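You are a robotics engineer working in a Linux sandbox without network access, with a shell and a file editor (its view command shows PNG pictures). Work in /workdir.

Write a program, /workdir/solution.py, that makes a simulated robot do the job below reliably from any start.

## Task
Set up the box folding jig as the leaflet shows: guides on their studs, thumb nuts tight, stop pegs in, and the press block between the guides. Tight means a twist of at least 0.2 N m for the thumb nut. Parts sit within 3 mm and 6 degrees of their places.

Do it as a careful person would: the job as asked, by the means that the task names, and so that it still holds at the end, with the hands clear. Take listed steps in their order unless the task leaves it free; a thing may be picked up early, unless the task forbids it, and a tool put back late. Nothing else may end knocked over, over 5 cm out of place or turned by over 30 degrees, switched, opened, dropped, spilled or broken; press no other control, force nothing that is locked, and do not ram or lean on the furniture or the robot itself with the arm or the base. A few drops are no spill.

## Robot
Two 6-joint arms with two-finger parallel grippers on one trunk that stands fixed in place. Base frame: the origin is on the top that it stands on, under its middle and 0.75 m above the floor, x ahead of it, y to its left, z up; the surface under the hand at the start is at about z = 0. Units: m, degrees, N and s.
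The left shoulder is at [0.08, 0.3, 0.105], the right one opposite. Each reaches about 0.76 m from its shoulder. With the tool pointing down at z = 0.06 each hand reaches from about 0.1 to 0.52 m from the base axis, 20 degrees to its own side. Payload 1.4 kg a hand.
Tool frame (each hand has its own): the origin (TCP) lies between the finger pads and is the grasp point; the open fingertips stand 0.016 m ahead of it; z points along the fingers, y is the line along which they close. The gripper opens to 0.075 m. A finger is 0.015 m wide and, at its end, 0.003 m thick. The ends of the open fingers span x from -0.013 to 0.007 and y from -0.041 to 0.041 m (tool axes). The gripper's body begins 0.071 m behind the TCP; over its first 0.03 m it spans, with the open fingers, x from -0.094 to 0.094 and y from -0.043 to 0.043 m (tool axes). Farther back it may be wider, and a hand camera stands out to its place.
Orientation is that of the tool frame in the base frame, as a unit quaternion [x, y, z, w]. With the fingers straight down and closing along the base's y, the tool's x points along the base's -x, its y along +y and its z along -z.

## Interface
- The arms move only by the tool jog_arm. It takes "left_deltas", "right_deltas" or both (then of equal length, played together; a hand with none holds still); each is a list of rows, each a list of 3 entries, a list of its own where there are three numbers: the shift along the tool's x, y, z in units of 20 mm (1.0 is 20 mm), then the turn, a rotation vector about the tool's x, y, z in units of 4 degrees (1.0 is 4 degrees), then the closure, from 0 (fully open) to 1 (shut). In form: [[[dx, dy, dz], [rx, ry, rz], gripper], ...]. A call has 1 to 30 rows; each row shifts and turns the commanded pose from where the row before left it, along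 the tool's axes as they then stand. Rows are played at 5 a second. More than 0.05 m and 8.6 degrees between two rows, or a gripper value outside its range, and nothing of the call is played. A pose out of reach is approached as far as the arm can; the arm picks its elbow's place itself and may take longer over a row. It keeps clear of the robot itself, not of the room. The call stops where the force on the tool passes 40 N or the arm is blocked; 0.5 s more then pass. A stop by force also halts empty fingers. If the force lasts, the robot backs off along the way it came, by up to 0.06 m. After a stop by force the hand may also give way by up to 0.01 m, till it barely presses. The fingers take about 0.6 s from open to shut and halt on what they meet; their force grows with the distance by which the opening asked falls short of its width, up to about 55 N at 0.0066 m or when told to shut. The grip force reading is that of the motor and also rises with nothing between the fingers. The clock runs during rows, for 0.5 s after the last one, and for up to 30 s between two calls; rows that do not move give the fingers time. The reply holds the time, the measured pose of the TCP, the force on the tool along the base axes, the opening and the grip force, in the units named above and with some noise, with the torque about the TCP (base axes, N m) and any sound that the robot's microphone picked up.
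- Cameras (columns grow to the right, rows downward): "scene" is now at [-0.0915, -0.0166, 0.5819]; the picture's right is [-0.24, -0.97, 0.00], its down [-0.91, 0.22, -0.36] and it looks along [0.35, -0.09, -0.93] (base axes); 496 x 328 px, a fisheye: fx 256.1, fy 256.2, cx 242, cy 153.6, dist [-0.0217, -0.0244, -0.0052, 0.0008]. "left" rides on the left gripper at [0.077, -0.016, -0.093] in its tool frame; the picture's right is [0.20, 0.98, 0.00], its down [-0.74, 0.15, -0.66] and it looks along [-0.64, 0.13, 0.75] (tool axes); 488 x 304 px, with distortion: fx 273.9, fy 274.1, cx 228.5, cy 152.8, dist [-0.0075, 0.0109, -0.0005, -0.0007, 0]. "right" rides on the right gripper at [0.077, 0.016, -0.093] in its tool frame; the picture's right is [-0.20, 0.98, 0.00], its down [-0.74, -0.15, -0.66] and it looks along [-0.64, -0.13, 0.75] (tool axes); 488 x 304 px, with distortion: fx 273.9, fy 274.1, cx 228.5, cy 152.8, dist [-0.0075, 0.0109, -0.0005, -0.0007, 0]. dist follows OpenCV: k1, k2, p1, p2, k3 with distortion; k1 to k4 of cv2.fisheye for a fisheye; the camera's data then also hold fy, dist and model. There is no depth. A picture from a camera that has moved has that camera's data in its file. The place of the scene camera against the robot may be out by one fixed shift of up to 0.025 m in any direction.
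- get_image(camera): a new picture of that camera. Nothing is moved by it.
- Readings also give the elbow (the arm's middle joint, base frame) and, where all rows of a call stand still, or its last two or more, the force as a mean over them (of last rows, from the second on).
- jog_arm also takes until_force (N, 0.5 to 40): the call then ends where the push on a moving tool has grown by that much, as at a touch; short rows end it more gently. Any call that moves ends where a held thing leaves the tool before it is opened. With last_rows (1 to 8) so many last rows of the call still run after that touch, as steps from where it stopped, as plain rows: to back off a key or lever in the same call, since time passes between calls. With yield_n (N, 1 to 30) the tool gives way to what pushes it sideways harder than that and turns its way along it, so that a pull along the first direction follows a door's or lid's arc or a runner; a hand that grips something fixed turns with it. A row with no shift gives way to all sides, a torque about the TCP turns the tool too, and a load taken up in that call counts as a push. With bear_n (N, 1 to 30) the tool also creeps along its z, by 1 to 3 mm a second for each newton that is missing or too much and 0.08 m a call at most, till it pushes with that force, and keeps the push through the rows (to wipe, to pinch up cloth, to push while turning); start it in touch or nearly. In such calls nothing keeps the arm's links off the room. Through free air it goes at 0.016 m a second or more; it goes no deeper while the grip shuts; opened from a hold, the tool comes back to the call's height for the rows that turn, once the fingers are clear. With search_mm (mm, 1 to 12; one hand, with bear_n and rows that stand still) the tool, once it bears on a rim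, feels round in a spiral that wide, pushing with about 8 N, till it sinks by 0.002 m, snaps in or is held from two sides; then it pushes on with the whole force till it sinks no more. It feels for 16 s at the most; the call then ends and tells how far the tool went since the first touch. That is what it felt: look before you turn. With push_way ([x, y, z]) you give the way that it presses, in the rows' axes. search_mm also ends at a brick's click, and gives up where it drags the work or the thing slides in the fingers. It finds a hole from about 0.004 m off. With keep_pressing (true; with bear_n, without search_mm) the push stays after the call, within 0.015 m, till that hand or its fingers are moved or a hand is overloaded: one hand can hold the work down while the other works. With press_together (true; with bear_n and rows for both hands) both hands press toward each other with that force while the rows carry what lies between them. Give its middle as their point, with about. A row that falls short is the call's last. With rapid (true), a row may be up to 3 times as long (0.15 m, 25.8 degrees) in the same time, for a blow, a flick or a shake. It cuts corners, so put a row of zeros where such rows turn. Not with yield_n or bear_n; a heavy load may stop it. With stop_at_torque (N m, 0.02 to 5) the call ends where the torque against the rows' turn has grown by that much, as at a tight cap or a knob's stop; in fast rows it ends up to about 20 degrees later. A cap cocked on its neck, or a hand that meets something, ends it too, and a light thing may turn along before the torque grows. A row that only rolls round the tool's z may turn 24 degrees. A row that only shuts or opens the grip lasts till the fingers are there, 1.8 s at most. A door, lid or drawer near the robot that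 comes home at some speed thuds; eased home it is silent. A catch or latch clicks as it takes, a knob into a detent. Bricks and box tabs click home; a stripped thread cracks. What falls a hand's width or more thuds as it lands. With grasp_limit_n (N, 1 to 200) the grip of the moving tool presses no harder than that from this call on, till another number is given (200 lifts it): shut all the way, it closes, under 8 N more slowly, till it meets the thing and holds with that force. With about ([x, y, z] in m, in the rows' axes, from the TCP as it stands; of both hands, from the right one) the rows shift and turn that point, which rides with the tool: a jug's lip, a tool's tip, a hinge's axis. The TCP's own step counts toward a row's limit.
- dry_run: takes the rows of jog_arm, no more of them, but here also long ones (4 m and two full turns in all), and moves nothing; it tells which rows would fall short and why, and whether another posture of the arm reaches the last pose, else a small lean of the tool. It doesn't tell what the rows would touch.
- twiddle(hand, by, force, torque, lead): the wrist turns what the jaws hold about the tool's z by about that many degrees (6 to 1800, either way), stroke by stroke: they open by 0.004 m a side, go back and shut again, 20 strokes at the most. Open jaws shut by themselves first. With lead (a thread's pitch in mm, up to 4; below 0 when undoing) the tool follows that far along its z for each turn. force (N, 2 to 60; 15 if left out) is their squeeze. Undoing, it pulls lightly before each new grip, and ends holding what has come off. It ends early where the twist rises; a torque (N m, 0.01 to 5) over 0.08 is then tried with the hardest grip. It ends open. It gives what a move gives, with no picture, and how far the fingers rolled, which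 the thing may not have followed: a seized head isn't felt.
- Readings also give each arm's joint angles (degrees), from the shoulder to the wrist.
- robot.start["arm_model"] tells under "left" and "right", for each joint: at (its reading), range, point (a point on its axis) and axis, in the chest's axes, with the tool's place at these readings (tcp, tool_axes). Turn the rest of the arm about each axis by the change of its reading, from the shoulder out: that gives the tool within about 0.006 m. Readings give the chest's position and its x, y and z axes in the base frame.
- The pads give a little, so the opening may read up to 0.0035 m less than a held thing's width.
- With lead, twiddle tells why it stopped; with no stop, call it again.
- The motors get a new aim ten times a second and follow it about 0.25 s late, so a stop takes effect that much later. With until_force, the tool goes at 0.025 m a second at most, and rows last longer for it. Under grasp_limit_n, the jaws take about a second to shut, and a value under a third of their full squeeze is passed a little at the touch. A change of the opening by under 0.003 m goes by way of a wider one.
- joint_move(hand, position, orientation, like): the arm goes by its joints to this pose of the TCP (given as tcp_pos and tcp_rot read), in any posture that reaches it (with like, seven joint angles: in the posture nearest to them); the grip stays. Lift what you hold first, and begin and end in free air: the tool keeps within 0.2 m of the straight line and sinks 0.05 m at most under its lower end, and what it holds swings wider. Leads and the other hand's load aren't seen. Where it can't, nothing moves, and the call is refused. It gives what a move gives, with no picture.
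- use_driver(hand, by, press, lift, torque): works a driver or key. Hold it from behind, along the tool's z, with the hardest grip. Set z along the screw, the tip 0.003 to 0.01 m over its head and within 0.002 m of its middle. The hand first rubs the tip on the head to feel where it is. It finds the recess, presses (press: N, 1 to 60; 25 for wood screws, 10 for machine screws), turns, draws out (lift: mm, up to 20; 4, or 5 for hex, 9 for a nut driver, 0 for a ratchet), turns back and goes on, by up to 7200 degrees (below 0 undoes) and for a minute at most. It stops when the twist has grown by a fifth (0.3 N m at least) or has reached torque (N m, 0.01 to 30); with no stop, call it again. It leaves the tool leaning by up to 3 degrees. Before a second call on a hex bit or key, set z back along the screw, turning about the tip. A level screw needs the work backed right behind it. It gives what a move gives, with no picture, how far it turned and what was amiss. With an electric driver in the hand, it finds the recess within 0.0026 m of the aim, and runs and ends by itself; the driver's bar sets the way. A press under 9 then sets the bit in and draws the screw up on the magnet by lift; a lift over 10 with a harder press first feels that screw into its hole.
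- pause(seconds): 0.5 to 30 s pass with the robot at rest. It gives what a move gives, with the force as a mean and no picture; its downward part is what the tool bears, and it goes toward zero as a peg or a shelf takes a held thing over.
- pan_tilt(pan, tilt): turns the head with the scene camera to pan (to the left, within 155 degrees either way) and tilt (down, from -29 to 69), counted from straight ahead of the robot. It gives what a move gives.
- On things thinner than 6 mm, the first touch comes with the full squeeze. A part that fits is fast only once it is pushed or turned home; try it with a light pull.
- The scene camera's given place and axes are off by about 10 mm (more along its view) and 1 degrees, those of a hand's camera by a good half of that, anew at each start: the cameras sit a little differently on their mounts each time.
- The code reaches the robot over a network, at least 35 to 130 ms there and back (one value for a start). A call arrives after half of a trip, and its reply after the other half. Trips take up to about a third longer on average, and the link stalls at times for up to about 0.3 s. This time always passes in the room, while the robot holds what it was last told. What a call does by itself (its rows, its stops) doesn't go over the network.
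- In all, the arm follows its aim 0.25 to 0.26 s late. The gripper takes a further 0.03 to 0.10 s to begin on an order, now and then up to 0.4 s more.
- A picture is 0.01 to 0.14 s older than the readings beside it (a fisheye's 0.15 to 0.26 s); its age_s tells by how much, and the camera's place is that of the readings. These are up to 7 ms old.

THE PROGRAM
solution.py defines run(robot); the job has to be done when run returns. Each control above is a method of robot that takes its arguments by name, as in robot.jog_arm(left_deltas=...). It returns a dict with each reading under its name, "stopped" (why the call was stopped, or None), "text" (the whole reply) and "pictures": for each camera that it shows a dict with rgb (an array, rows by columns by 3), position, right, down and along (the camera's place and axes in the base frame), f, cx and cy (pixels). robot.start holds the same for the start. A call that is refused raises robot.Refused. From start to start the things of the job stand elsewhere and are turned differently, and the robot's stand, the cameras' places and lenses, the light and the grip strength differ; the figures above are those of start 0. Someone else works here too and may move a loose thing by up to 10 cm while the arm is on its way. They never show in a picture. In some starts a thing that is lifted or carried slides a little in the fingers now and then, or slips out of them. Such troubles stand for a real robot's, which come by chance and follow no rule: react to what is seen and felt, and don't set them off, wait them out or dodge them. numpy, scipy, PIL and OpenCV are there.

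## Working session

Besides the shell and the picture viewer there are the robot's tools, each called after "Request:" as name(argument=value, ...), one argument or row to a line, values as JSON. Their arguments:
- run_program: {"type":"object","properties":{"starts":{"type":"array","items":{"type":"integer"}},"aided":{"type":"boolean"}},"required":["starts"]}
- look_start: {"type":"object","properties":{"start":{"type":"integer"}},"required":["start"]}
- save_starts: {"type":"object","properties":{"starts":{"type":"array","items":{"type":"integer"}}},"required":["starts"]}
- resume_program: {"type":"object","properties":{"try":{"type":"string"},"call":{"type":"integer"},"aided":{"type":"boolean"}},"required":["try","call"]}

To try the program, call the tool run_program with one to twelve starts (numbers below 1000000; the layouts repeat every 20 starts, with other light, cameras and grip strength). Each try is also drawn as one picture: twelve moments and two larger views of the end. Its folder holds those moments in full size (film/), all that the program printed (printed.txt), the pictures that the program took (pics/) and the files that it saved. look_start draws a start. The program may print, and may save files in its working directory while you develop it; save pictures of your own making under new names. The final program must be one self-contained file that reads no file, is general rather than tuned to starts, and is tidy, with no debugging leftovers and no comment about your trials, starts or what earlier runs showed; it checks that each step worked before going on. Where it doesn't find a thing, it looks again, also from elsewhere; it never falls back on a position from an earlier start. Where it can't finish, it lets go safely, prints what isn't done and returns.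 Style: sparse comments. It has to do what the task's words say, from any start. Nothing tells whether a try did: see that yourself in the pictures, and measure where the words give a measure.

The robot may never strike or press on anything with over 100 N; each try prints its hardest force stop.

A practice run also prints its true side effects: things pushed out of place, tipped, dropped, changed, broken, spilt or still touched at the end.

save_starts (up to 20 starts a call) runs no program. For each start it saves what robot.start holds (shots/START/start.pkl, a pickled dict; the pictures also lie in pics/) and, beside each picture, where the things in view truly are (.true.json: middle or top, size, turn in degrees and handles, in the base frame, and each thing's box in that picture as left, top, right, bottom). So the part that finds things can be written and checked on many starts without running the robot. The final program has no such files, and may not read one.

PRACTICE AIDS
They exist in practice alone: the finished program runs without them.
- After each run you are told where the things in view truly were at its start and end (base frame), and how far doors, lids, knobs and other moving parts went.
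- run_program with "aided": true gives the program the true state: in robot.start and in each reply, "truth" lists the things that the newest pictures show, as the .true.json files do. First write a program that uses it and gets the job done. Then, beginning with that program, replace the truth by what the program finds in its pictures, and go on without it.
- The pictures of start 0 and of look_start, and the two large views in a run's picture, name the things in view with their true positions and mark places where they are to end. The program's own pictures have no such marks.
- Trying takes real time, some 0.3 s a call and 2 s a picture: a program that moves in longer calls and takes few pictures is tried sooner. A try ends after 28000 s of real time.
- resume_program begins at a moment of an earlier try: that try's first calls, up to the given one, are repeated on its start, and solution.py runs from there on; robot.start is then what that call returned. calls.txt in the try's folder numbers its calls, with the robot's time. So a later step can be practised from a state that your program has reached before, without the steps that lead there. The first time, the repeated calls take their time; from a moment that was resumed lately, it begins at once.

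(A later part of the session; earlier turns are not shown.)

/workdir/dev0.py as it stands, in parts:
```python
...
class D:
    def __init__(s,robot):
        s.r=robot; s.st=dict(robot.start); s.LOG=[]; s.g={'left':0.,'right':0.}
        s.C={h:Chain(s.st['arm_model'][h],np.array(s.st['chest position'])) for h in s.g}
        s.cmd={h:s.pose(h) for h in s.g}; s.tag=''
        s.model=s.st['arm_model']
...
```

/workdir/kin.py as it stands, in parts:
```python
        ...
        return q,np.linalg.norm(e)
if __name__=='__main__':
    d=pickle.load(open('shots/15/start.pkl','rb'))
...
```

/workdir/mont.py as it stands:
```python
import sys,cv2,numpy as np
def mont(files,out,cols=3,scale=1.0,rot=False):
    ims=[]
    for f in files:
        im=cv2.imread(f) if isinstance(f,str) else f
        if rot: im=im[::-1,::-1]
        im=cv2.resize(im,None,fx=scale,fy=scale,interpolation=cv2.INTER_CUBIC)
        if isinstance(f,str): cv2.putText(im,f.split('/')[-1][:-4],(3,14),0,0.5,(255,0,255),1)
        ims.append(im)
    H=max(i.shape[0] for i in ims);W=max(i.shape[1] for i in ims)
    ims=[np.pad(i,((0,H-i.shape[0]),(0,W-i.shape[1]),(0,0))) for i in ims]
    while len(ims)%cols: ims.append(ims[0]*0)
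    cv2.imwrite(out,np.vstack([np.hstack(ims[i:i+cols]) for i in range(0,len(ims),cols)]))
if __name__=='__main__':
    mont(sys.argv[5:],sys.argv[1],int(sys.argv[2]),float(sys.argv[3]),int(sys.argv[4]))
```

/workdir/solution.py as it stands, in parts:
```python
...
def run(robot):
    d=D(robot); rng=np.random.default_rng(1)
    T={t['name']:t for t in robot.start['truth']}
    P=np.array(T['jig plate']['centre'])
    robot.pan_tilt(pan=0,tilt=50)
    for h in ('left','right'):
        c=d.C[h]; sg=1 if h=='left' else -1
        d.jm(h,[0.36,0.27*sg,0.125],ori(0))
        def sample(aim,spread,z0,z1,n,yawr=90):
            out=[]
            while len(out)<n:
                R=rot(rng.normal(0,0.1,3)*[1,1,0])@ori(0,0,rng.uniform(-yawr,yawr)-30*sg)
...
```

View /tmp/a.png

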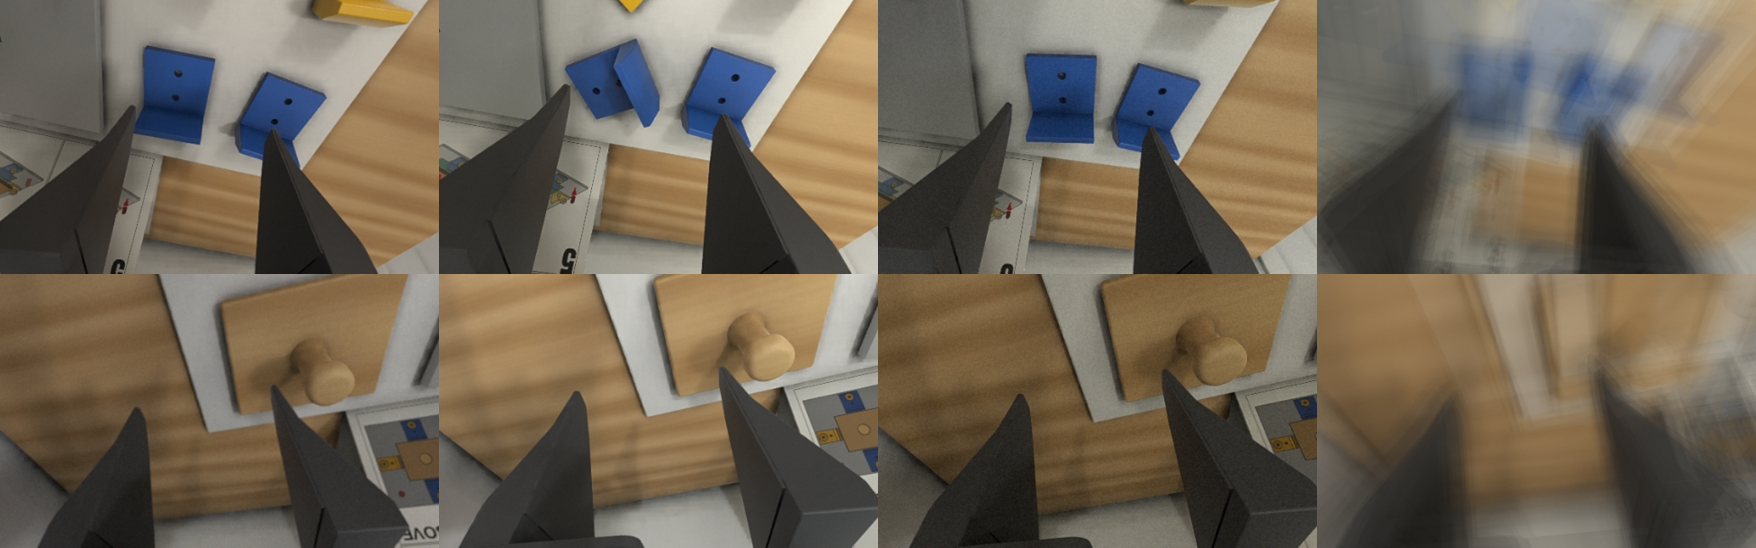

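View /tmp/b.png

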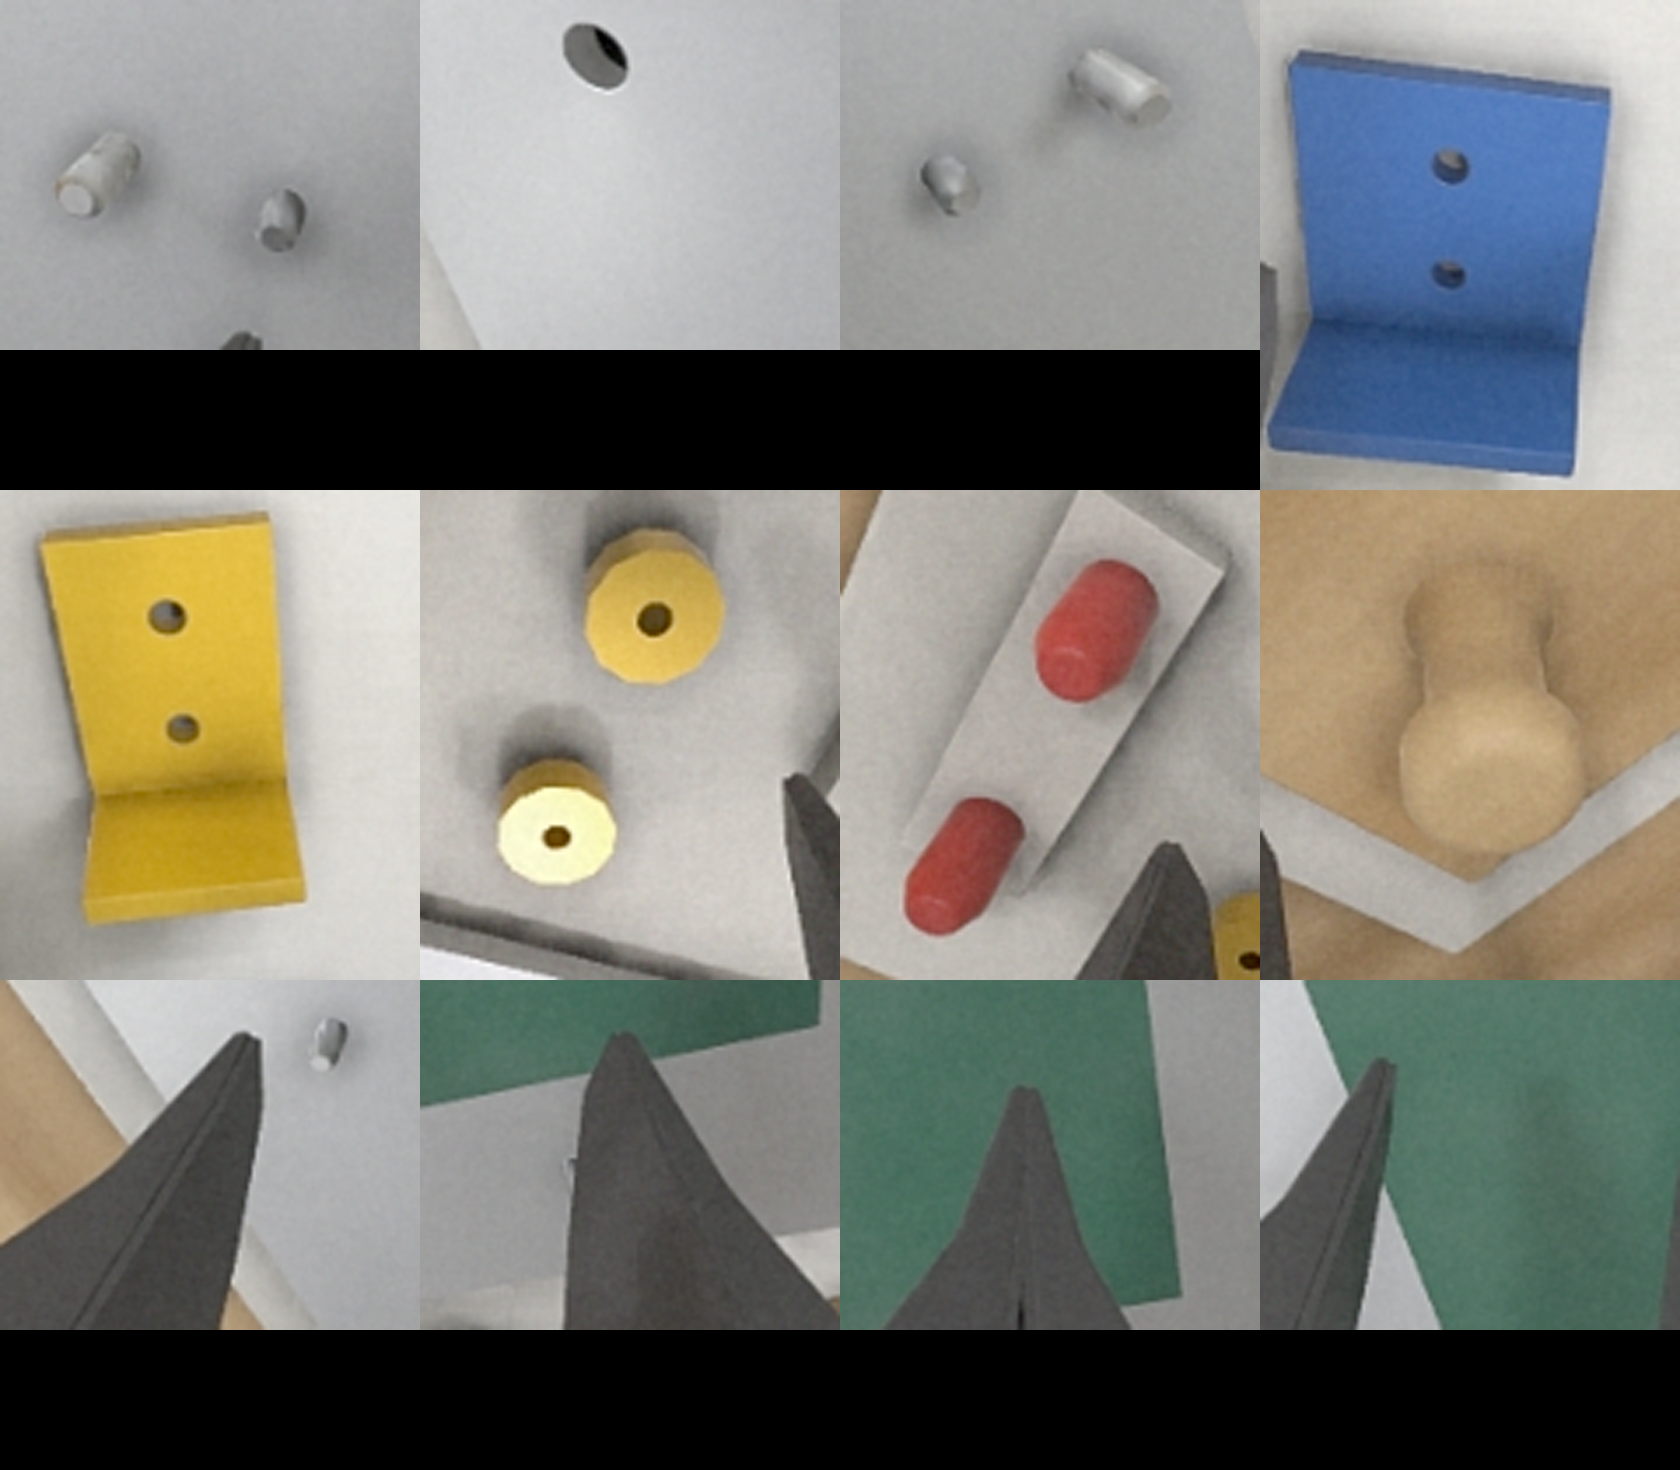

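```bash
mkdir -p /workdir/src; cd /workdir/src; cat > a_geom.py <<'E'
import cv2
import numpy as np
from scipy.spatial import ConvexHull
from scipy.spatial.transform import Rotation

MM = 0.001
DEG = np.pi / 180
X, Y, Z = np.eye(3)
DOWN = np.diag([-1.0, 1.0, -1.0])


# ---------------------------------------------------------------- geometry

def rot(v):
    return cv2.Rodrigues(np.asarray(v, float))[0]


def rotvec(R):
    return Rotation.from_matrix(R).as_rotvec()


def frame(R=np.eye(3), p=(0, 0, 0)):
    T = np.eye(4)
    T[:3, :3], T[:3, 3] = R, p
    return T


def flat(x, y, z, yaw=0.0):
    return frame(rot(Z * yaw), (x, y, z))


def inv(T):
    return frame(T[:3, :3].T, -T[:3, :3].T @ T[:3, 3])


def apply(T, points):
    return np.asarray(points, float) @ T[:3, :3].T + T[:3, 3]


def moved(T, d):
    """Shift by d[:3] and turn by d[3:] about the frame's origin, along the outer axes."""
    return frame(rot(d[3:]) @ T[:3, :3], T[:3, 3] + d[:3])


def offset(A, B):
    """The d with moved(B, d) == A."""
    return np.r_[A[:3, 3] - B[:3, 3], rotvec(A[:3, :3] @ B[:3, :3].T)]


def shifted(T, v):
    return frame(T[:3, :3], T[:3, 3] + v)


def heading(T):
    return np.arctan2(T[1, 0], T[0, 0])


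def wrap(a, period=2 * np.pi):
    return (a + period / 2) % period - period / 2


def norm(v):
    return np.linalg.norm(v, axis=-1)


def unit(v):
    return v / (norm(v)[..., None] + 1e-12)


def angle(a, b):
    return np.arccos(np.clip(a @ b, -1, 1))


def skew(v):
    return np.cross(np.eye(3), v)


class Piece:
    """A convex solid, given by its corners in mm."""

    def __init__(self, corners, colour=None):
        self.points = np.asarray(corners, float) * MM
        self.colour = colour
        hull = ConvexHull(self.points)
        self.facets = hull.equations
        self.planes = self.facets[np.unique(np.round(self.facets, 6), axis=0, return_index=True)[1]]
        self.edges = np.array([(*np.delete(s, k), f, g) for f, s in enumerate(hull.simplices)
                               for k, g in enumerate(hull.neighbors[f])
                               if f < g and self.facets[f, :3] @ self.facets[g, :3] < 1 - 1e-8])
        self.centre = (self.points.min(0) + self.points.max(0)) / 2
        self.radius = norm(self.points - self.centre).max()

    def hit(self, origin, rays):
        """Distance along each ray to the solid, inf where it misses."""
        out = np.full(len(rays), np.inf)
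        to = self.centre - origin
        near = np.flatnonzero(to @ to - (rays @ to) ** 2 < self.radius ** 2)
        if len(near):
            rate = rays[near] @ self.planes[:, :3].T
            rate[np.abs(rate) < 1e-12] = 1e-12
            t = -(self.planes[:, :3] @ origin + self.planes[:, 3]) / rate
            enter = np.where(rate < 0, t, 0).max(1)
            leave = np.where(rate > 0, t, np.inf).min(1)
            out[near] = np.where(enter < leave, enter, np.inf)
        return out

    def gap(self, points):
        """A lower bound of the points' distance from the solid; negative inside."""
        return (points @ self.planes[:, :3].T + self.planes[:, 3]).max(1)


def box(x0, x1, y0, y1, z0, z1):
    return [(x, y, z) for x in (x0, x1) for y in (y0, y1) for z in (z0, z1)]


def lathe(profile, x=0.0, y=0.0, sides=20):
    a = np.arange(sides) * 2 * np.pi / sides
    return np.vstack([np.c_[x + r * np.cos(a), y + r * np.sin(a), np.full(sides, z)] for r, z in profile])


def extrude(profile, width):
    return [(x, y, z) for y in (-width / 2, width / 2) for x, z in profile]
E
cat > c_vision.py <<'E'
from a_geom import *  # build: drop


# ---------------------------------------------------------------- pictures

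def ramp(v, low, high):
    return np.clip((v - low) / (high - low), 0, 1).astype(np.float32)


class View:
    """One picture with its lens, its colour maps and the camera's pose T."""

    def __init__(self, picture):
        self.f = np.array([picture["f"], picture.get("fy", picture["f"])])
        self.c = np.array([picture["cx"], picture["cy"]])
        self.dist = np.array(picture.get("dist", np.zeros(5)), float)
        self.fisheye = picture.get("model") == "fisheye"
        axes = np.c_[picture["right"], picture["down"], picture["along"]]
        self.T = frame(Rotation.from_matrix(axes).as_matrix(), picture["position"])
        rgb = cv2.GaussianBlur(picture["rgb"].astype(np.float32), (0, 0), 0.7)
        self.size = np.array(rgb.shape[1::-1])
        few = rgb[::3, ::3].reshape(-1, 3)
        few = few[(np.ptp(few, axis=1) < 0.25 * few.max(1)) & (few.max(1) > 70) & (few.max(1) < 245)]
        if len(few) > 300:
            grey = np.median(few / few.mean(1, keepdims=True), axis=0)
            rgb = rgb / grey.astype(np.float32)
        self.rgb = rgb
        r, g, b = np.moveaxis(rgb, 2, 0)
        total = r + g + b + 20
        warm = (np.minimum(r, g) - b) / total
        redness = (r - g) / total
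        self.maps = {
            "green": ramp((g - r) / total, 0.05, 0.11) * ramp((g - b) / total, -0.01, 0.02),
            "blue": ramp((b - r) / total, 0.1, 0.2) * ramp((b - g) / total, 0.03, 0.08),
            "yellow": ramp(warm + ramp(total, 500, 650) * 0.12, 0.14, 0.2) * ramp(redness, 0.26, 0.2),
            "red": ramp(redness, 0.18, 0.28) * ramp(warm, 0.14, 0.09),
            "wood": ramp((r - b) / total, 0.08, 0.14) * ramp(warm, 0.24, 0.19) * ramp(redness, 0.24, 0.18),
            "grey": ramp(np.ptp(rgb, axis=2) / total, 0.12, 0.06) * ramp(total, 120, 180),
        }

    def lens(self, p):
        """Camera coordinates to pixels."""
        k = self.dist
        if self.fisheye:
            r = np.hypot(p[:, 0], p[:, 1]) + 1e-12
            a = np.arctan2(r, p[:, 2])
            bent = a * (1 + k[0] * a ** 2 + k[1] * a ** 4 + k[2] * a ** 6 + k[3] * a ** 8)
            return p[:, :2] * (np.where(a < 1.35, bent, a) / r)[:, None] * self.f + self.c
        x, y = (p[:, :2] / np.maximum(p[:, 2:], 0.005)).T
        r2 = np.minimum(x * x + y * y, 2.0)
        s = 1 + r2 * (k[0] + r2 * (k[1] + r2 * k[4]))
        near = r2 < 2.0
        u = x * s + near * (2 * k[2] * x * y + k[3] * (r2 + 2 * x * x))
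        v = y * s + near * (2 * k[3] * x * y + k[2] * (r2 + 2 * y * y))
        return np.c_[u, v] * self.f + self.c

    def project(self, points):
        return self.lens(apply(inv(self.T), np.atleast_2d(points)))

    def rays(self, pixels):
        """Unit rays through the pixels, in the base frame."""
        pixels = np.atleast_2d(pixels)
        m = (pixels - self.c) / self.f
        for _ in range(7 if self.fisheye else 3):
            r = norm(m)[:, None] + 1e-12
            d = np.c_[m * np.sin(r) / r, np.cos(r)] if self.fisheye else np.c_[m, np.ones(len(m))]
            m = m + (pixels - self.lens(d)) / self.f
        return unit(d) @ self.T[:3, :3].T

    def on_plane(self, pixels, z):
        rays = self.rays(pixels)
        return self.T[:3, 3] + rays * ((z - self.T[2, 3]) / np.minimum(rays[:, 2], -1e-3))[:, None]

    def inside(self, pixels, border=0):
        return np.all((pixels >= border) & (pixels <= self.size - 1 - border), axis=-1)

    def sample(self, image, pixels):
        grid = np.ascontiguousarray(pixels.reshape(len(pixels), -1, 2), np.float32)
        out = cv2.remap(image, grid, None, cv2.INTER_LINEAR, borderMode=cv2.BORDER_REPLICATE)
        return out.reshape(pixels.shape[:-1] + image.shape[2:])


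def cast(view, bodies, pixels):
    """For each pixel the index of the nearest body (-1: none) and its distance."""
    rays = view.rays(pixels)
    depth = np.full(len(rays), np.inf)
    index = np.full(len(rays), -1)
    for i, body in enumerate(bodies):
        eye = apply(inv(body.T), view.T[:3, 3])
        local = rays @ body.T[:3, :3]
        for piece in body.shape.pieces:
            t = piece.hit(eye, local)
            index[t < depth] = i
            depth = np.minimum(depth, t)
    return index, depth


def outline(view, body, spacing):
    """Samples along a body's contours and the rims of its holes.

    Gives the points (body frame), pixels, outward normals in the picture and a rim flag.
    """
    eye = apply(inv(body.T), view.T[:3, 3])
    to_camera = inv(view.T) @ body.T
    starts, ends, inner, rim = [], [], [], []
    for piece in body.shape.pieces:
        if piece.colour:
            front = piece.facets[:, :3] @ eye + piece.facets[:, 3] > 0
            e = piece.edges[front[piece.edges[:, 2]] != front[piece.edges[:, 3]]]
            starts.append(piece.points[e[:, 0]])
            ends.append(piece.points[e[:, 1]])
            inner.append(np.tile(piece.points.mean(0), (len(e), 1)))
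            rim += [False] * len(e)
    for ring, side in body.shape.rims:
        centre = ring.mean(0)
        if side * unit(eye - centre)[2] > 0.35:
            starts.append(ring)
            ends.append(np.roll(ring, 1, 0))
            inner.append(2 * ring - centre)
            rim += [True] * len(ring)
    if not rim:
        return np.zeros((0, 3)), np.zeros((0, 2)), np.zeros((0, 2)), np.zeros(0, bool)
    a, b, inner, rim = np.vstack(starts), np.vstack(ends), np.vstack(inner), np.array(rim)
    reach = np.maximum(np.minimum(norm(a - eye), norm(b - eye)), 0.06)
    length = np.r_[0, np.cumsum(np.minimum(norm(np.cross(a - eye, b - eye)) / reach ** 2, 3) * view.f[0])]
    s = np.arange(spacing / 2, length[-1], spacing)
    i = np.searchsorted(length, s) - 1
    points = a[i] + (b - a)[i] * ((s - length[i]) / (length[i + 1] - length[i]))[:, None]
    seen = apply(to_camera, points)
    pixels = view.lens(seen)
    along = unit(view.lens(apply(to_camera, points + 1e-4 * unit(b - a)[i])) - pixels)
    normals = np.c_[along[:, 1], -along[:, 0]]
    inward = view.lens(apply(to_camera, points + 1e-4 * unit(inner[i] - points))) - pixels
    normals *= -np.sign((normals * inward).sum(1))[:, None]
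    keep = (seen[:, 2] > 0.02) & view.inside(pixels, 4)
    return points[keep], pixels[keep], normals[keep], rim[i][keep]


def visible_outline(view, body, bodies, spacing=3.0):
    """The outline's samples that nothing hides and that stand out from their background."""
    points, pixels, normals, rim = outline(view, body, spacing)
    if not len(points):
        return points, pixels, normals, rim
    steps = np.array([-3.0, -0.7, 0.7, 3.5])
    probes = pixels[:, None] + normals[:, None] * steps[:, None]
    index, depth = (v.reshape(-1, 4) for v in cast(view, bodies, probes.reshape(-1, 2)))
    own = index == bodies.index(body)
    colours = np.array([b.shape.colour for b in bodies] + [""])[index]
    distance = norm(apply(body.T, points) - view.T[:3, 3])
    clean = own[:, 0] & own[:, 1] & (depth[:, 1] > distance - 0.02) & (depth[:, 2:].min(1) > distance - 0.01)
    alike = (colours[:, 2:] == body.shape.colour).any(1)
    keep = clean & np.where(rim, own.all(1) & (depth[:, 1] > distance - 0.003), ~alike)
    return points[keep], pixels[keep], normals[keep], rim[keep]


def find_edges(view, colour, pixels, normals, rim, reach):
    """How far along its normal each sample's edge lies in the picture; nan where none is seen."""
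    rows = np.arange(len(pixels))
    tangents = np.c_[-normals[:, 1], normals[:, 0]]

    def profile(image, at):
        centre = pixels[:, None] + normals[:, None] * at[..., None]
        return sum(view.sample(image, centre + k * tangents[:, None]) for k in (-1, 0, 1)) / 3

    shift, ok = np.zeros(len(pixels)), np.ones(len(pixels), bool)
    if colour in view.maps:
        at = np.arange(-reach - 3, reach + 3.1)
        member = profile(view.maps[colour], at[None])
        score = (member[:, :-6] + member[:, 1:-5] - member[:, 5:-1] - member[:, 6:]) / 2
        sharp = score + 0.3 * (member[:, 2:-4] - member[:, 4:-2])
        best = np.argmax(sharp - 0.35 * np.abs(at[3:-3]) / reach, axis=1)
        shift = np.where(rim, 0, at[3:-3][best])
        ok = np.where(rim, reach <= 4, score[rows, best] > 0.5)
        width = 2.0
    else:
        width = float(reach)
    at = np.arange(-width - 1, width + 1.1, 0.5)
    rgb = profile(view.rgb, shift[:, None] + at)
    if colour in view.maps:
        contrast = unit(rgb[:, :2].mean(1) - rgb[:, -2:].mean(1))
        level = (rgb * contrast[:, None]).sum(2)
    else:
        level = -rgb.sum(2) / np.sqrt(3)
    slope = (level[:, :-2] - level[:, 2:]) / (norm(rgb[:, 1:-1]) + 60)
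    k = np.argmax(slope[:, 1:-1], axis=1) + 1
    left, mid, right = slope[rows, k - 1], slope[rows, k], slope[rows, k + 1]
    ok &= (mid > 0.025) & (mid >= left) & (mid >= right)
    peak = at[k + 1] + 0.25 * (right - left) / np.maximum(2 * mid - left - right, 1e-6)
    return np.where(ok, shift + peak, np.nan)
E
cat > /workdir/t1.py <<'E'
import sys; sys.path.insert(0,'/workdir/src')
from c_vision import *
import pickle
from mont import mont
m,L=pickle.load(open('runs/006_start7/log.pkl','rb'))
P=[e for e in L if 'pic' in e]
col={'green':(0,255,0),'blue':(255,0,0),'yellow':(0,255,255),'red':(0,0,255),'wood':(40,90,160),'grey':(120,120,120)}
ims=[]
pics=[P[i]['pic'] for i in (22,28,46,92,98,114)]+[pickle.load(open(f'shots/{s}/start.pkl','rb'))['pictures'][c] for s,c in ((0,'scene'),(6,'scene'),(16,'scene'),(17,'scene'),(6,'right'),(16,'left'))]
for p in pics:
    v=View(p); o=sum(v.maps[k][...,None]*np.array(c) for k,c in col.items()); ims.append(np.clip(o,0,255).astype(np.uint8))
mont(ims,'/tmp/a.png',3)
E
cd /workdir; python3 t1.py
```

```text
(no output)
```

View /tmp/a.png

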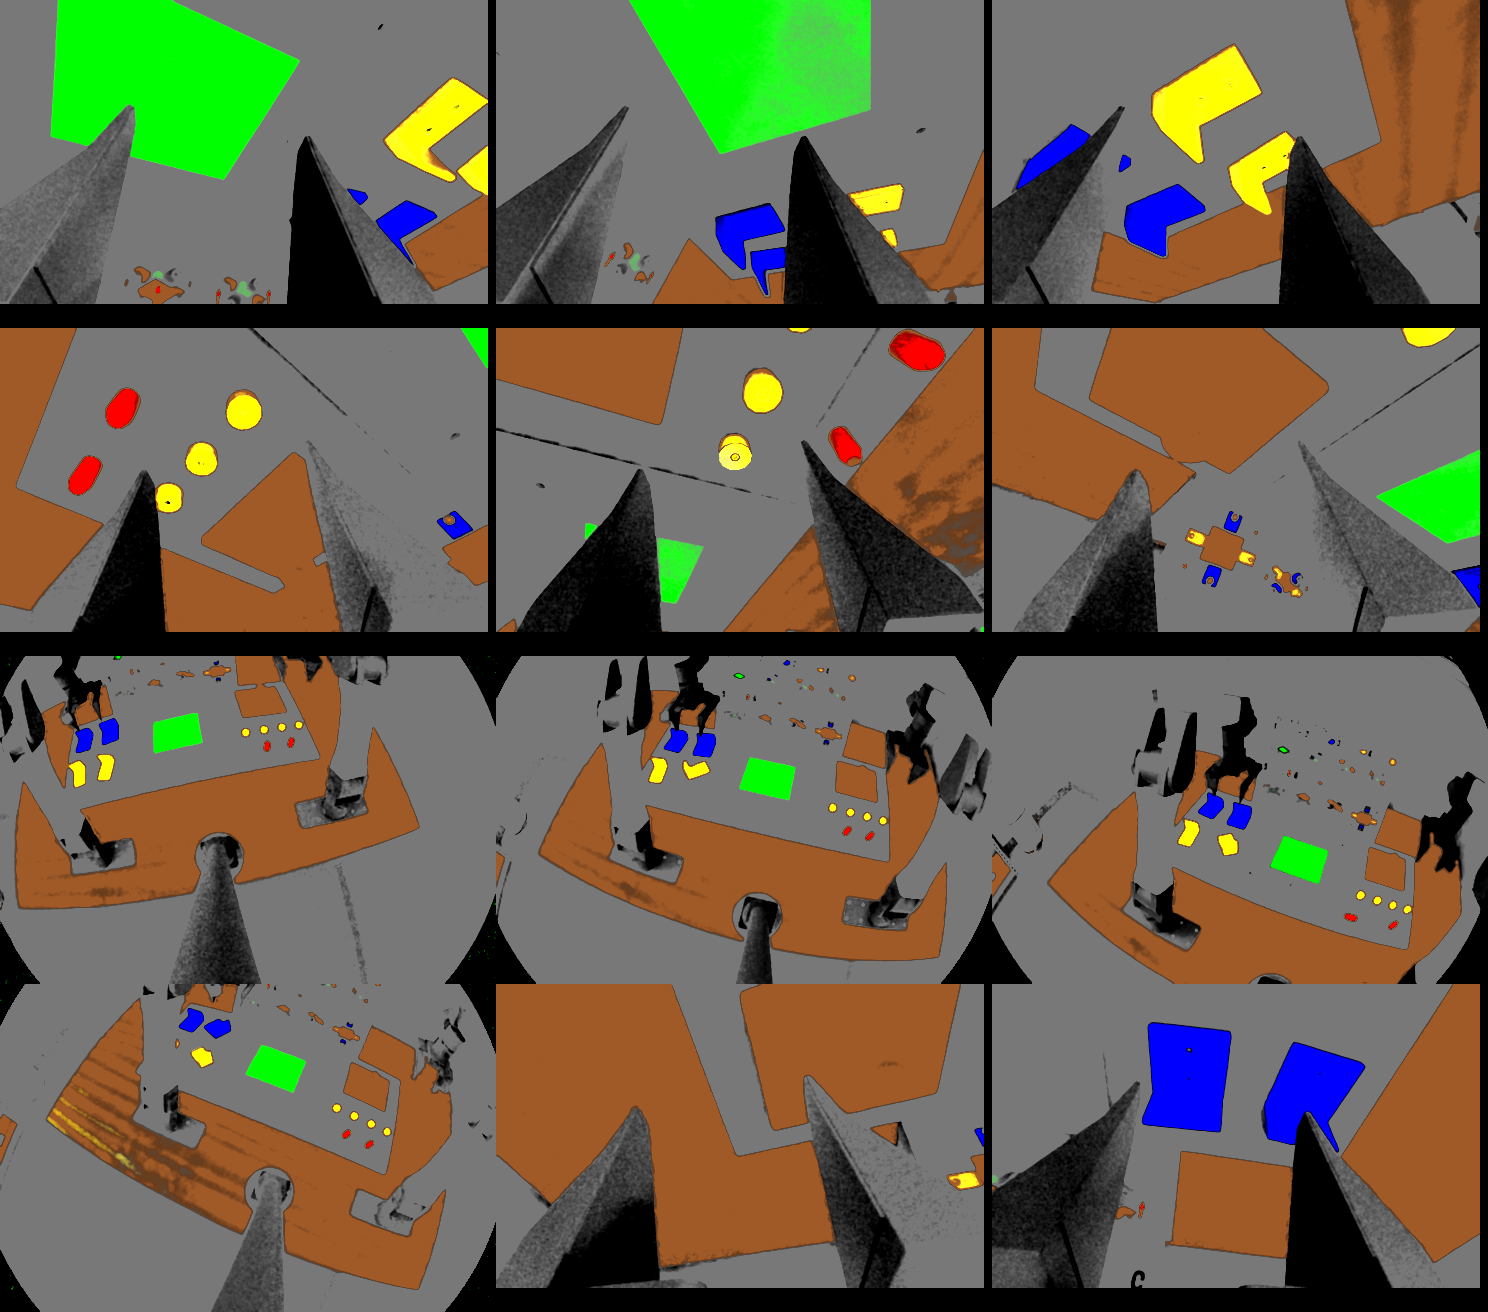

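```bash
cd /workdir; cat > off.py <<'E'
import sys; sys.path.insert(0,'/workdir/src')
from c_vision import *
import pickle
from mont import mont
from types import SimpleNamespace as NS
np.set_printoptions(suppress=True,linewidth=200,precision=2)
class Bd:
    def __init__(s,shape,T): s.shape=shape; s.T=T
def shape(colour,pieces,rims=()): return NS(colour=colour,pieces=pieces,rims=list(rims))
def load(run):
    m,L=pickle.load(open(f'/workdir/runs/{run}/log.pkl','rb'))
    return m,[e for e in L if 'pic' in e]
def draw(pic,view,bodies,which=None,scale=1,edges=False):
    im=cv2.resize(np.ascontiguousarray(pic['rgb'][:,:,::-1]),None,fx=scale,fy=scale,interpolation=cv2.INTER_CUBIC)
    for b in which or bodies:
        _,px,n,rim=visible_outline(view,b,bodies,2.0)
        for p in px: cv2.circle(im,tuple(np.round(((p+0.5)*scale-0.5)*16).astype(int)),8,(255,0,255),-1,cv2.LINE_AA,4)
    return im
E
cat > t2.py <<'E'
from off import *
from scipy.optimize import least_squares
m,P=load('006_start7')
v=View(P[57]['pic'])
mask=(v.maps['green']>0.5).astype(np.uint8); n,lab,st,_=cv2.connectedComponentsWithStats(mask); k=1+np.argmax(st[1:,4])
px=np.argwhere(lab==k)[:,::-1].astype(float); w=v.on_plane(px,0.02); print(w.min(0),w.max(0),np.ptp(w,axis=0))
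v=View(P[4]['pic']); print(v.on_plane(np.array([[150,83],[343,93],[171,217],[70,16],[252,35],[233,240],[357,177],[388,178.]]),0.02)-[0.365,0.055,0])
for h,rng in (('left',range(0,57)),('right',range(60,117))):
    A=np.array([P[i]['pic']['rgb'].mean(2) for i in rng if P[i][h+'_width']>0.07]); s=np.percentile(A,85,axis=0); cv2.imwrite(f'/tmp/{h}.png',s)
mont(['/tmp/left.png','/tmp/right.png'],'/tmp/a.png',2,1.8)
E
python3 t2.py
```

```text
[ 0.33 -0.01  0.02] [0.44 0.13 0.02] [0.11 0.14 0.  ]
[[-0.07  0.06  0.02]
 [ 0.06  0.06  0.02]
 [-0.07 -0.11  0.02]
 [-0.11  0.1   0.02]
 [-0.01  0.09  0.02]
 [ 0.   -0.15  0.02]
 [ 0.1  -0.02  0.02]
 [ 0.13 -0.02  0.02]][ WARN:0@0.855] global loadsave.cpp:1063 imwrite_ Unsupported depth image for selected encoder is fallbacked to CV_8U.
```

View /tmp/a.png

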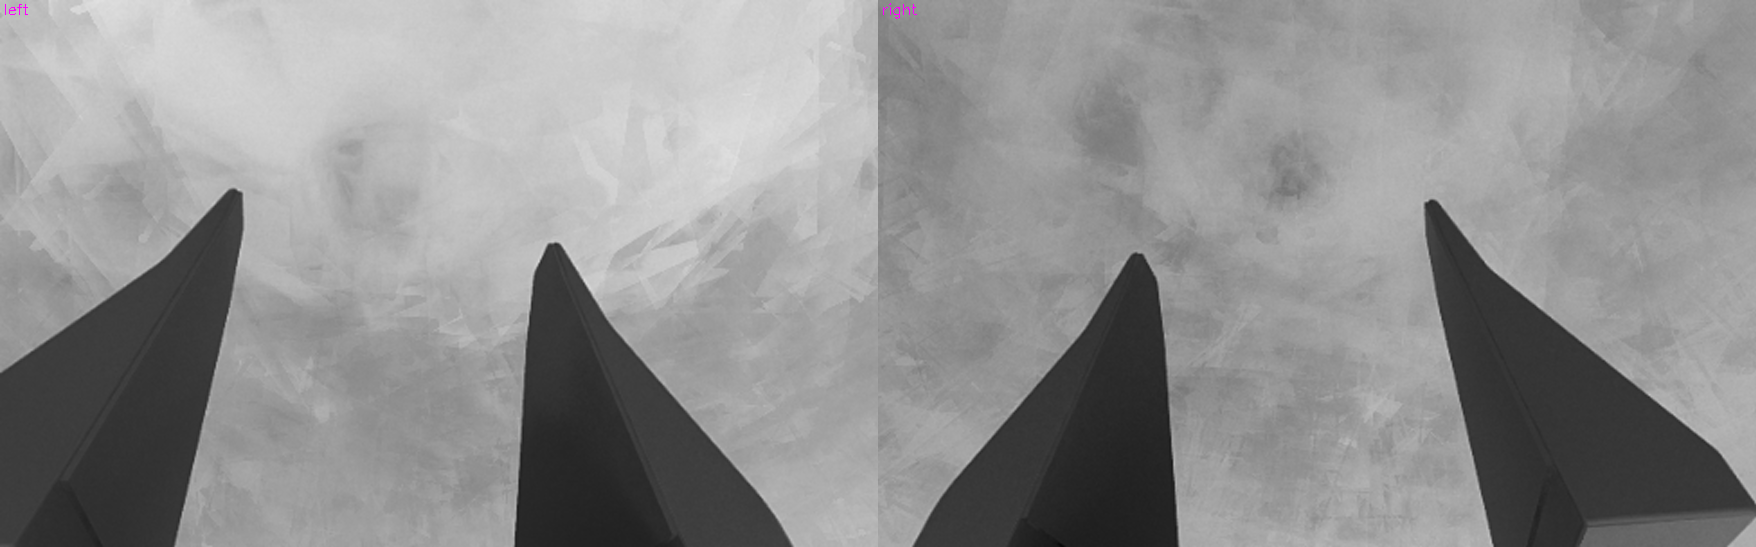

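```bash
cd /workdir; cat > ba.py <<'E'
from off import *
import scipy.sparse as sp, scipy.sparse.linalg as spl
TH=dict(mx=57.,my=66.,zp=20.,sx=113.,sy=122.,px=90.,py=99.,sr=3.5,pr=3.2,sh=41.,ph=30.,hx=104.,hy=113.,hr=4.5,
 gf=6.,gw0=18.,gw1=13.,gt=7.,gk=20.,gin=0.,h1=50.,h2=27.,r1=3.6,r2=3.3,gL=68.,gH=44.,wb=58.,wy=42.,
 nr=13.,nh=16.,nhr=3.,pgr=8.,pgz=20.,pgk=46.,pgt=5.,pgh=52.,bx=59.5,by=68.5,bh=12.,kr=15.,kz=60.,kh=66.)
def ring(x,y,z,r,n=16): return lathe([(r,z)],x,y,n)*MM
def shapes(t):
    t=NS(**t); S={}
    S['board']=shape('grey',[Piece(box(-160,160,-370,370,0,8),1)])
    S['plate']=shape('plate',[Piece(box(-134.5,134.5,-143.5,143.5,8,t.zp))],[(ring(-t.hx,t.hy,t.zp,t.hr),1),(ring(t.hx,-t.hy,t.zp,t.hr),1)])
    S['mat']=shape('green',[Piece(box(-t.mx,t.mx,-t.my,t.my,t.zp-1,t.zp+0.05),1)])
    S['studs']=shape('none',[Piece(lathe([(t.sr,t.zp),(t.sr,t.sh-2),(t.sr-1,t.sh)],x,y,12)) for x,y in ((t.sx,0),(-t.sx,0),(0,t.sy),(0,-t.sy))]+[Piece(lathe([(t.pr,t.zp),(t.pr,t.ph-2),(t.pr-1,t.ph)],x,y,12)) for x,y in ((t.px,0),(-t.px,0),(0,t.py),(0,-t.py))])
    for c,w in (('blue',t.wb),('yellow',t.wy)):
        o=-t.gL/2
        S[c]=shape(c,[Piece(extrude([(o+1,0),(o+t.gL,0),(o+t.gL,t.gf),(o+1,t.gf)],w-0.02),1),Piece(extrude([(o,0),(o+t.gw0,0),(o+t.gw0+t.gin,t.gH),(o+t.gw0+t.gin-t.gt,t.gH),(o,t.gk)],w),1)],[(ring(o+t.h1,0,t.gf,t.r1),1),(ring(o+t.h2,0,t.gf,t.r2),1)])
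    S['nut']=shape('yellow',[Piece(lathe([(t.nr,0),(t.nr,t.nh)],sides=24),1)],[(ring(0,0,t.nh,t.nhr),1)])
    S['peg']=shape('red',[Piece(lathe([(t.pgr,t.pgz),(t.pgr,t.pgk),(t.pgt,t.pgh)],sides=20),1)])
    S['block']=shape('wood',[Piece(box(-t.bx,t.bx,-t.by,t.by,0,t.bh),1),Piece(lathe([(10,t.bh),(10,50)])),Piece(lathe([(11,t.kz-12),(t.kr,t.kz-5),(t.kr,t.kz),(t.kr-4,t.kh)]),1)])
    return S
def verts(s): return np.vstack([p.points for p in s.pieces]+[r for r,_ in s.rims])
def edges(s):
    o=0;E=[]
    for p in s.pieces: E.append(p.edges[:,:2]+o); o+=len(p.points)
    for r,_ in s.rims: k=np.arange(len(r)); E.append(np.c_[k,np.roll(k,1)]+o); o+=len(r)
    return np.vstack(E)
def bary(s,pts):
    V=verts(s);E=edges(s);a=V[E[:,0]];d=V[E[:,1]]-a
    t=np.clip(((pts[:,None]-a)*d).sum(2)/(d*d).sum(1),0,1); k=np.argmin(norm(pts[:,None]-a-t[...,None]*d),1)
    return E[k],t[np.arange(len(k)),k]
def world(truth,S):
    P=[t for t in truth if t['name']=='jig plate'][0]['centre']; B=[]
    def add(n,T,free):
        b=Bd(S[n],T); b.n=n; b.free=free; b.T0=T.copy(); B.append(b)
    for n in ('board','plate','mat','studs'): add(n,flat(P[0],P[1],0),False)
    for t in truth:
        x,y,_=t['centre']; a=t['yaw']*DEG
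        if 'guide' in t['name']: add(t['name'].split()[0],flat(x,y,0.008,a-np.pi/2),True)
        if 'nut' in t['name']: add('nut',flat(x,y,0.008),True)
        if 'peg' in t['name']: add('peg',flat(x,y,0),True)
        if 'block' in t['name']: add('block',flat(x,y,0.008),True)
    return B
def grad(v,W,n):
    Pc=apply(inv(v.T),W); u=v.lens(Pc)
    return np.stack([((v.lens(Pc+1e-5*e)-u)*n).sum(1)/1e-5 for e in np.eye(3)],1)@v.T[:3,:3].T
def meas(v,b,B,reach,mask,spacing=4):
    pts,px,n,rim=visible_outline(v,b,B,spacing)
    if not len(pts): return None
    col=b.shape.colour
    if col=='plate': col='green'
    s=find_edges(v,col,px,n,rim,reach)
    ok=np.isfinite(s)&(v.sample(mask,px[:,None])[:,0]<0.1)
    if b.n=='board': ok&=np.abs(pts[:,1])+0*pts[:,0]>0 ; ok&=pts[:,0]<0.155; ok&=(v.sample(v.maps['wood'],(px+n*(np.nan_to_num(s)+4)[:,None])[:,None])[:,0]>0.5)&(pts[:,2]>0.007)
    if not ok.any(): return None
    return pts[ok],px[ok],n[ok],s[ok]
def masks(P):
    M={}
    for h in ('left','right'):
        A=np.array([e['pic']['rgb'].mean(2) for e in P if e['cam']==h and e[h+'_width']>0.07]); s=np.percentile(A,90,axis=0)
        M[h]=cv2.dilate((s<0.62*np.median(s[:100])).astype(np.float32),np.ones((11,11)))
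    return M
def align(v,B,mask,sig=(0.012,0.06)):
    T0=v.T.copy(); Pi=np.diag([1/sig[0]**2]*3+[1/sig[1]**2]*3)
    for reach in (40,30,20,12,8,5,3,3):
        Js=[];rs=[]
        for b in B:
            m=meas(v,b,B,reach,mask,7)
            if m is None: continue
            W=apply(b.T,m[0]); g=grad(v,W,m[2]); Js.append(-np.c_[g,np.cross(W-v.T[:3,3],g)]); rs.append(m[3])
        J=np.vstack(Js); r=np.concatenate(rs); d=np.zeros(6); e=offset(v.T,T0)
        for k in (1,0.5,0.25,0.25):
            w=1/(1+((r-J@d)/max(0.5,reach*k*0.5))**2)**2/max(1,reach/3)**2
            d=np.linalg.solve(J.T@(J*w[:,None])+Pi,J.T@(w*r)-Pi@e)
        v.T=moved(v.T,d)
    return len(r),np.median(np.abs(r-J@d))
if __name__=='__main__':
    D=[]
    for run in ('006_start7','006_start13'):
        m,P=load(run); M=masks(P); S=shapes(TH)
        tr={(t['name'],tuple(t['centre'])):t for e in P for t in e['truth'] if t['centre'][2]<0.1}
        B=world(list(tr.values()),S); V=[]
        for i,e in enumerate(P):
            h=e['cam']
            if h=='scene' or e[h+'_width']<0.07: continue
            v=View(e['pic']); v.T0=v.T.copy(); q=align(v,B,M[h]); print(run,i,q,offset(v.T,v.T0)*([1000]*3+[57.3]*3)); V.append((i,v.T))
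        D.append((run,V))
    pickle.dump(D,open('/tmp/al.pkl','wb'))
    m,P=load('006_start7'); ims=[]
    tr={(t['name'],tuple(t['centre'])):t for e in P for t in e['truth'] if t['centre'][2]<0.1}; B=world(list(tr.values()),S)
    for i,T in D[0][1][::7]:
        v=View(P[i]['pic']); v.T=T; ims.append(draw(P[i]['pic'],v,B))
    mont(ims,'/tmp/a.png',3)
E
time python3 ba.py | awk 'NR%4==0'
```

```text
006_start7 6 (116, np.float64(0.3710355128501913)) [24.18 -7.99 -8.8   3.26  2.87 -2.68]
006_start7 14 (107, np.float64(0.2642233520438884)) [ 14.99  -5.15 -15.96   4.61   0.43  -2.28]
006_start7 22 (147, np.float64(0.29786040655381707)) [ 11.55   5.05 -21.2    4.46   0.37  -1.54]
006_start7 30 (138, np.float64(0.38356481821215826)) [-3.45  2.66 -3.88  2.02  1.69 -1.84]
006_start7 34 (113, np.float64(0.6850069350859537)) [  5.41  -2.65 -11.85   3.12  -0.9   -1.3 ]
006_start7 38 (104, np.float64(0.2286709974433211)) [ 10.51 -12.02  -9.64   2.38   1.54  -2.51]
006_start7 42 (136, np.float64(0.3300109914145304)) [14.74 -3.11 -6.51  2.6   1.37 -2.59]
006_start7 46 (151, np.float64(0.4546630351420976)) [ -3.02   7.39 -18.03   3.97   0.76  -2.64]
006_start7 50 (162, np.float64(0.414362724208204)) [  3.09  -0.28 -15.83   3.31   2.12  -1.48]
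006_start7 54 (162, np.float64(0.3021591876263654)) [12.   -5.11 -5.35  2.7   1.46 -2.2 ]
006_start7 62 (155, np.float64(0.45998599144292196)) [-13.19  16.78 -10.79   5.23  -0.74  -2.06]
006_start7 70 (107, np.float64(0.4906302163034455)) [-14.66  21.19  -8.3    3.41  -2.87  -2.03]
006_start7 78 (97, np.float64(0.16358943262066789)) [-16.97  15.2   -8.86   5.66  -3.32  -2.22]
006_start7 86 (98, np.float64(0.10139536275105848)) [-9.94 17.51 -9.87  2.46 -4.73 -2.1 ]
006_start7 92 (157, np.float64(0.3687987381329406)) [ -7.52  12.81 -10.3    1.02  -6.38  -2.73]
006_start7 96 (144, np.float64(0.5156793399328105)) [-21.58  10.33 -14.5    4.99  -5.31  -2.26]
006_start7 100 (140, np.float64(0.5413550439075977)) [-14.06   6.28  -3.15   4.56  -5.58  -1.43]
006_start7 104 (160, np.float64(0.2859569450504431)) [-21.91  19.61 -14.86   5.31  -5.27  -2.44]
006_start7 108 (127, np.float64(0.2578143041432517)) [-7.67  6.52  2.52  1.05 -6.53 -2.19]
006_start7 112 (87, np.float64(0.13190725702520492)) [-12.48   9.56 -10.03   2.32  -7.51  -2.03]
006_start7 116 (95, np.float64(0.43914407004390726)) [-15.02   6.38   4.5    1.53  -5.69  -1.49]
006_start13 6 (119, np.float64(0.39129109299092063)) [16.47 -1.32  3.02 -0.33  3.56 -2.04]
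006_start13 14 (97, np.float64(0.2465592981295345)) [ 9.33 -3.83  0.28  0.8   0.96 -1.2 ]
006_start13 22 (127, np.float64(0.22171200939088048)) [ 7.76 -0.98 -0.97  0.71  0.88 -0.57]
006_start13 30 (154, np.float64(0.32948820894607145)) [-1.22 -1.85  1.35  0.43  0.78 -1.22]
006_start13 34 (112, np.float64(0.37754919564265127)) [-3.83  1.11 -0.08 -0.37 -1.18 -0.7 ]
006_start13 38 (107, np.float64(0.2993550230679979)) [ 6.09 -2.13  3.18 -0.42  0.83 -1.71]
006_start13 42 (151, np.float64(0.39088800695512543)) [ 6.4   1.27  4.2  -0.85  0.97 -1.45]
006_start13 46 (138, np.float64(0.2773901163781499)) [-4.29 -1.36  2.58  0.32 -0.36 -1.83]
006_start13 50 (148, np.float64(0.4046880827105206)) [-0.05 -3.26  4.94  0.48 -0.45 -0.87]
006_start13 54 (164, np.float64(0.2400521958496849)) [ 1.97  0.14  5.34 -0.49  0.17 -1.41]
006_start13 62 (159, np.float64(0.49417990114468685)) [-13.84  21.37 -14.38   2.04  -0.68  -2.78]
006_start13 70 (91, np.float64(0.41974310986445584)) [ -8.61  26.92 -12.45   0.7   -1.94  -2.46]
006_start13 78 (79, np.float64(0.1308396968879533)) [ -2.85  15.62 -16.19   2.96  -2.75  -2.74]
006_start13 86 (100, np.float64(0.13238396769129712)) [  0.94  10.94 -21.55   0.48  -4.14  -2.82]
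006_start13 92 (156, np.float64(0.3711696867707076)) [ -0.17   7.42 -18.22  -0.45  -5.08  -2.64]
006_start13 96 (134, np.float64(0.44736130988559014)) [-19.71  16.04 -15.63   2.    -4.37  -2.76]
006_start13 100 (151, np.float64(0.7269420886460717)) [-15.61  12.59  -5.47   2.01  -3.3   -2.62]
006_start13 104 (145, np.float64(0.39200998902296647)) [-10.36  21.69 -19.32   2.54  -4.75  -2.98]
006_start13 108 (118, np.float64(0.1848723622105553)) [ 2.16  2.29 -6.56  0.02 -4.47 -2.78]
006_start13 112 (81, np.float64(0.1421740514679208)) [ -0.64  11.88 -12.53   0.96  -5.25  -2.74]
006_start13 116 (90, np.float64(0.4462930036687709)) [-15.87   8.58  -3.64   0.22  -3.32  -2.74]
real	0m22.498s
user	0m22.049s
sys	0m0.607s
```

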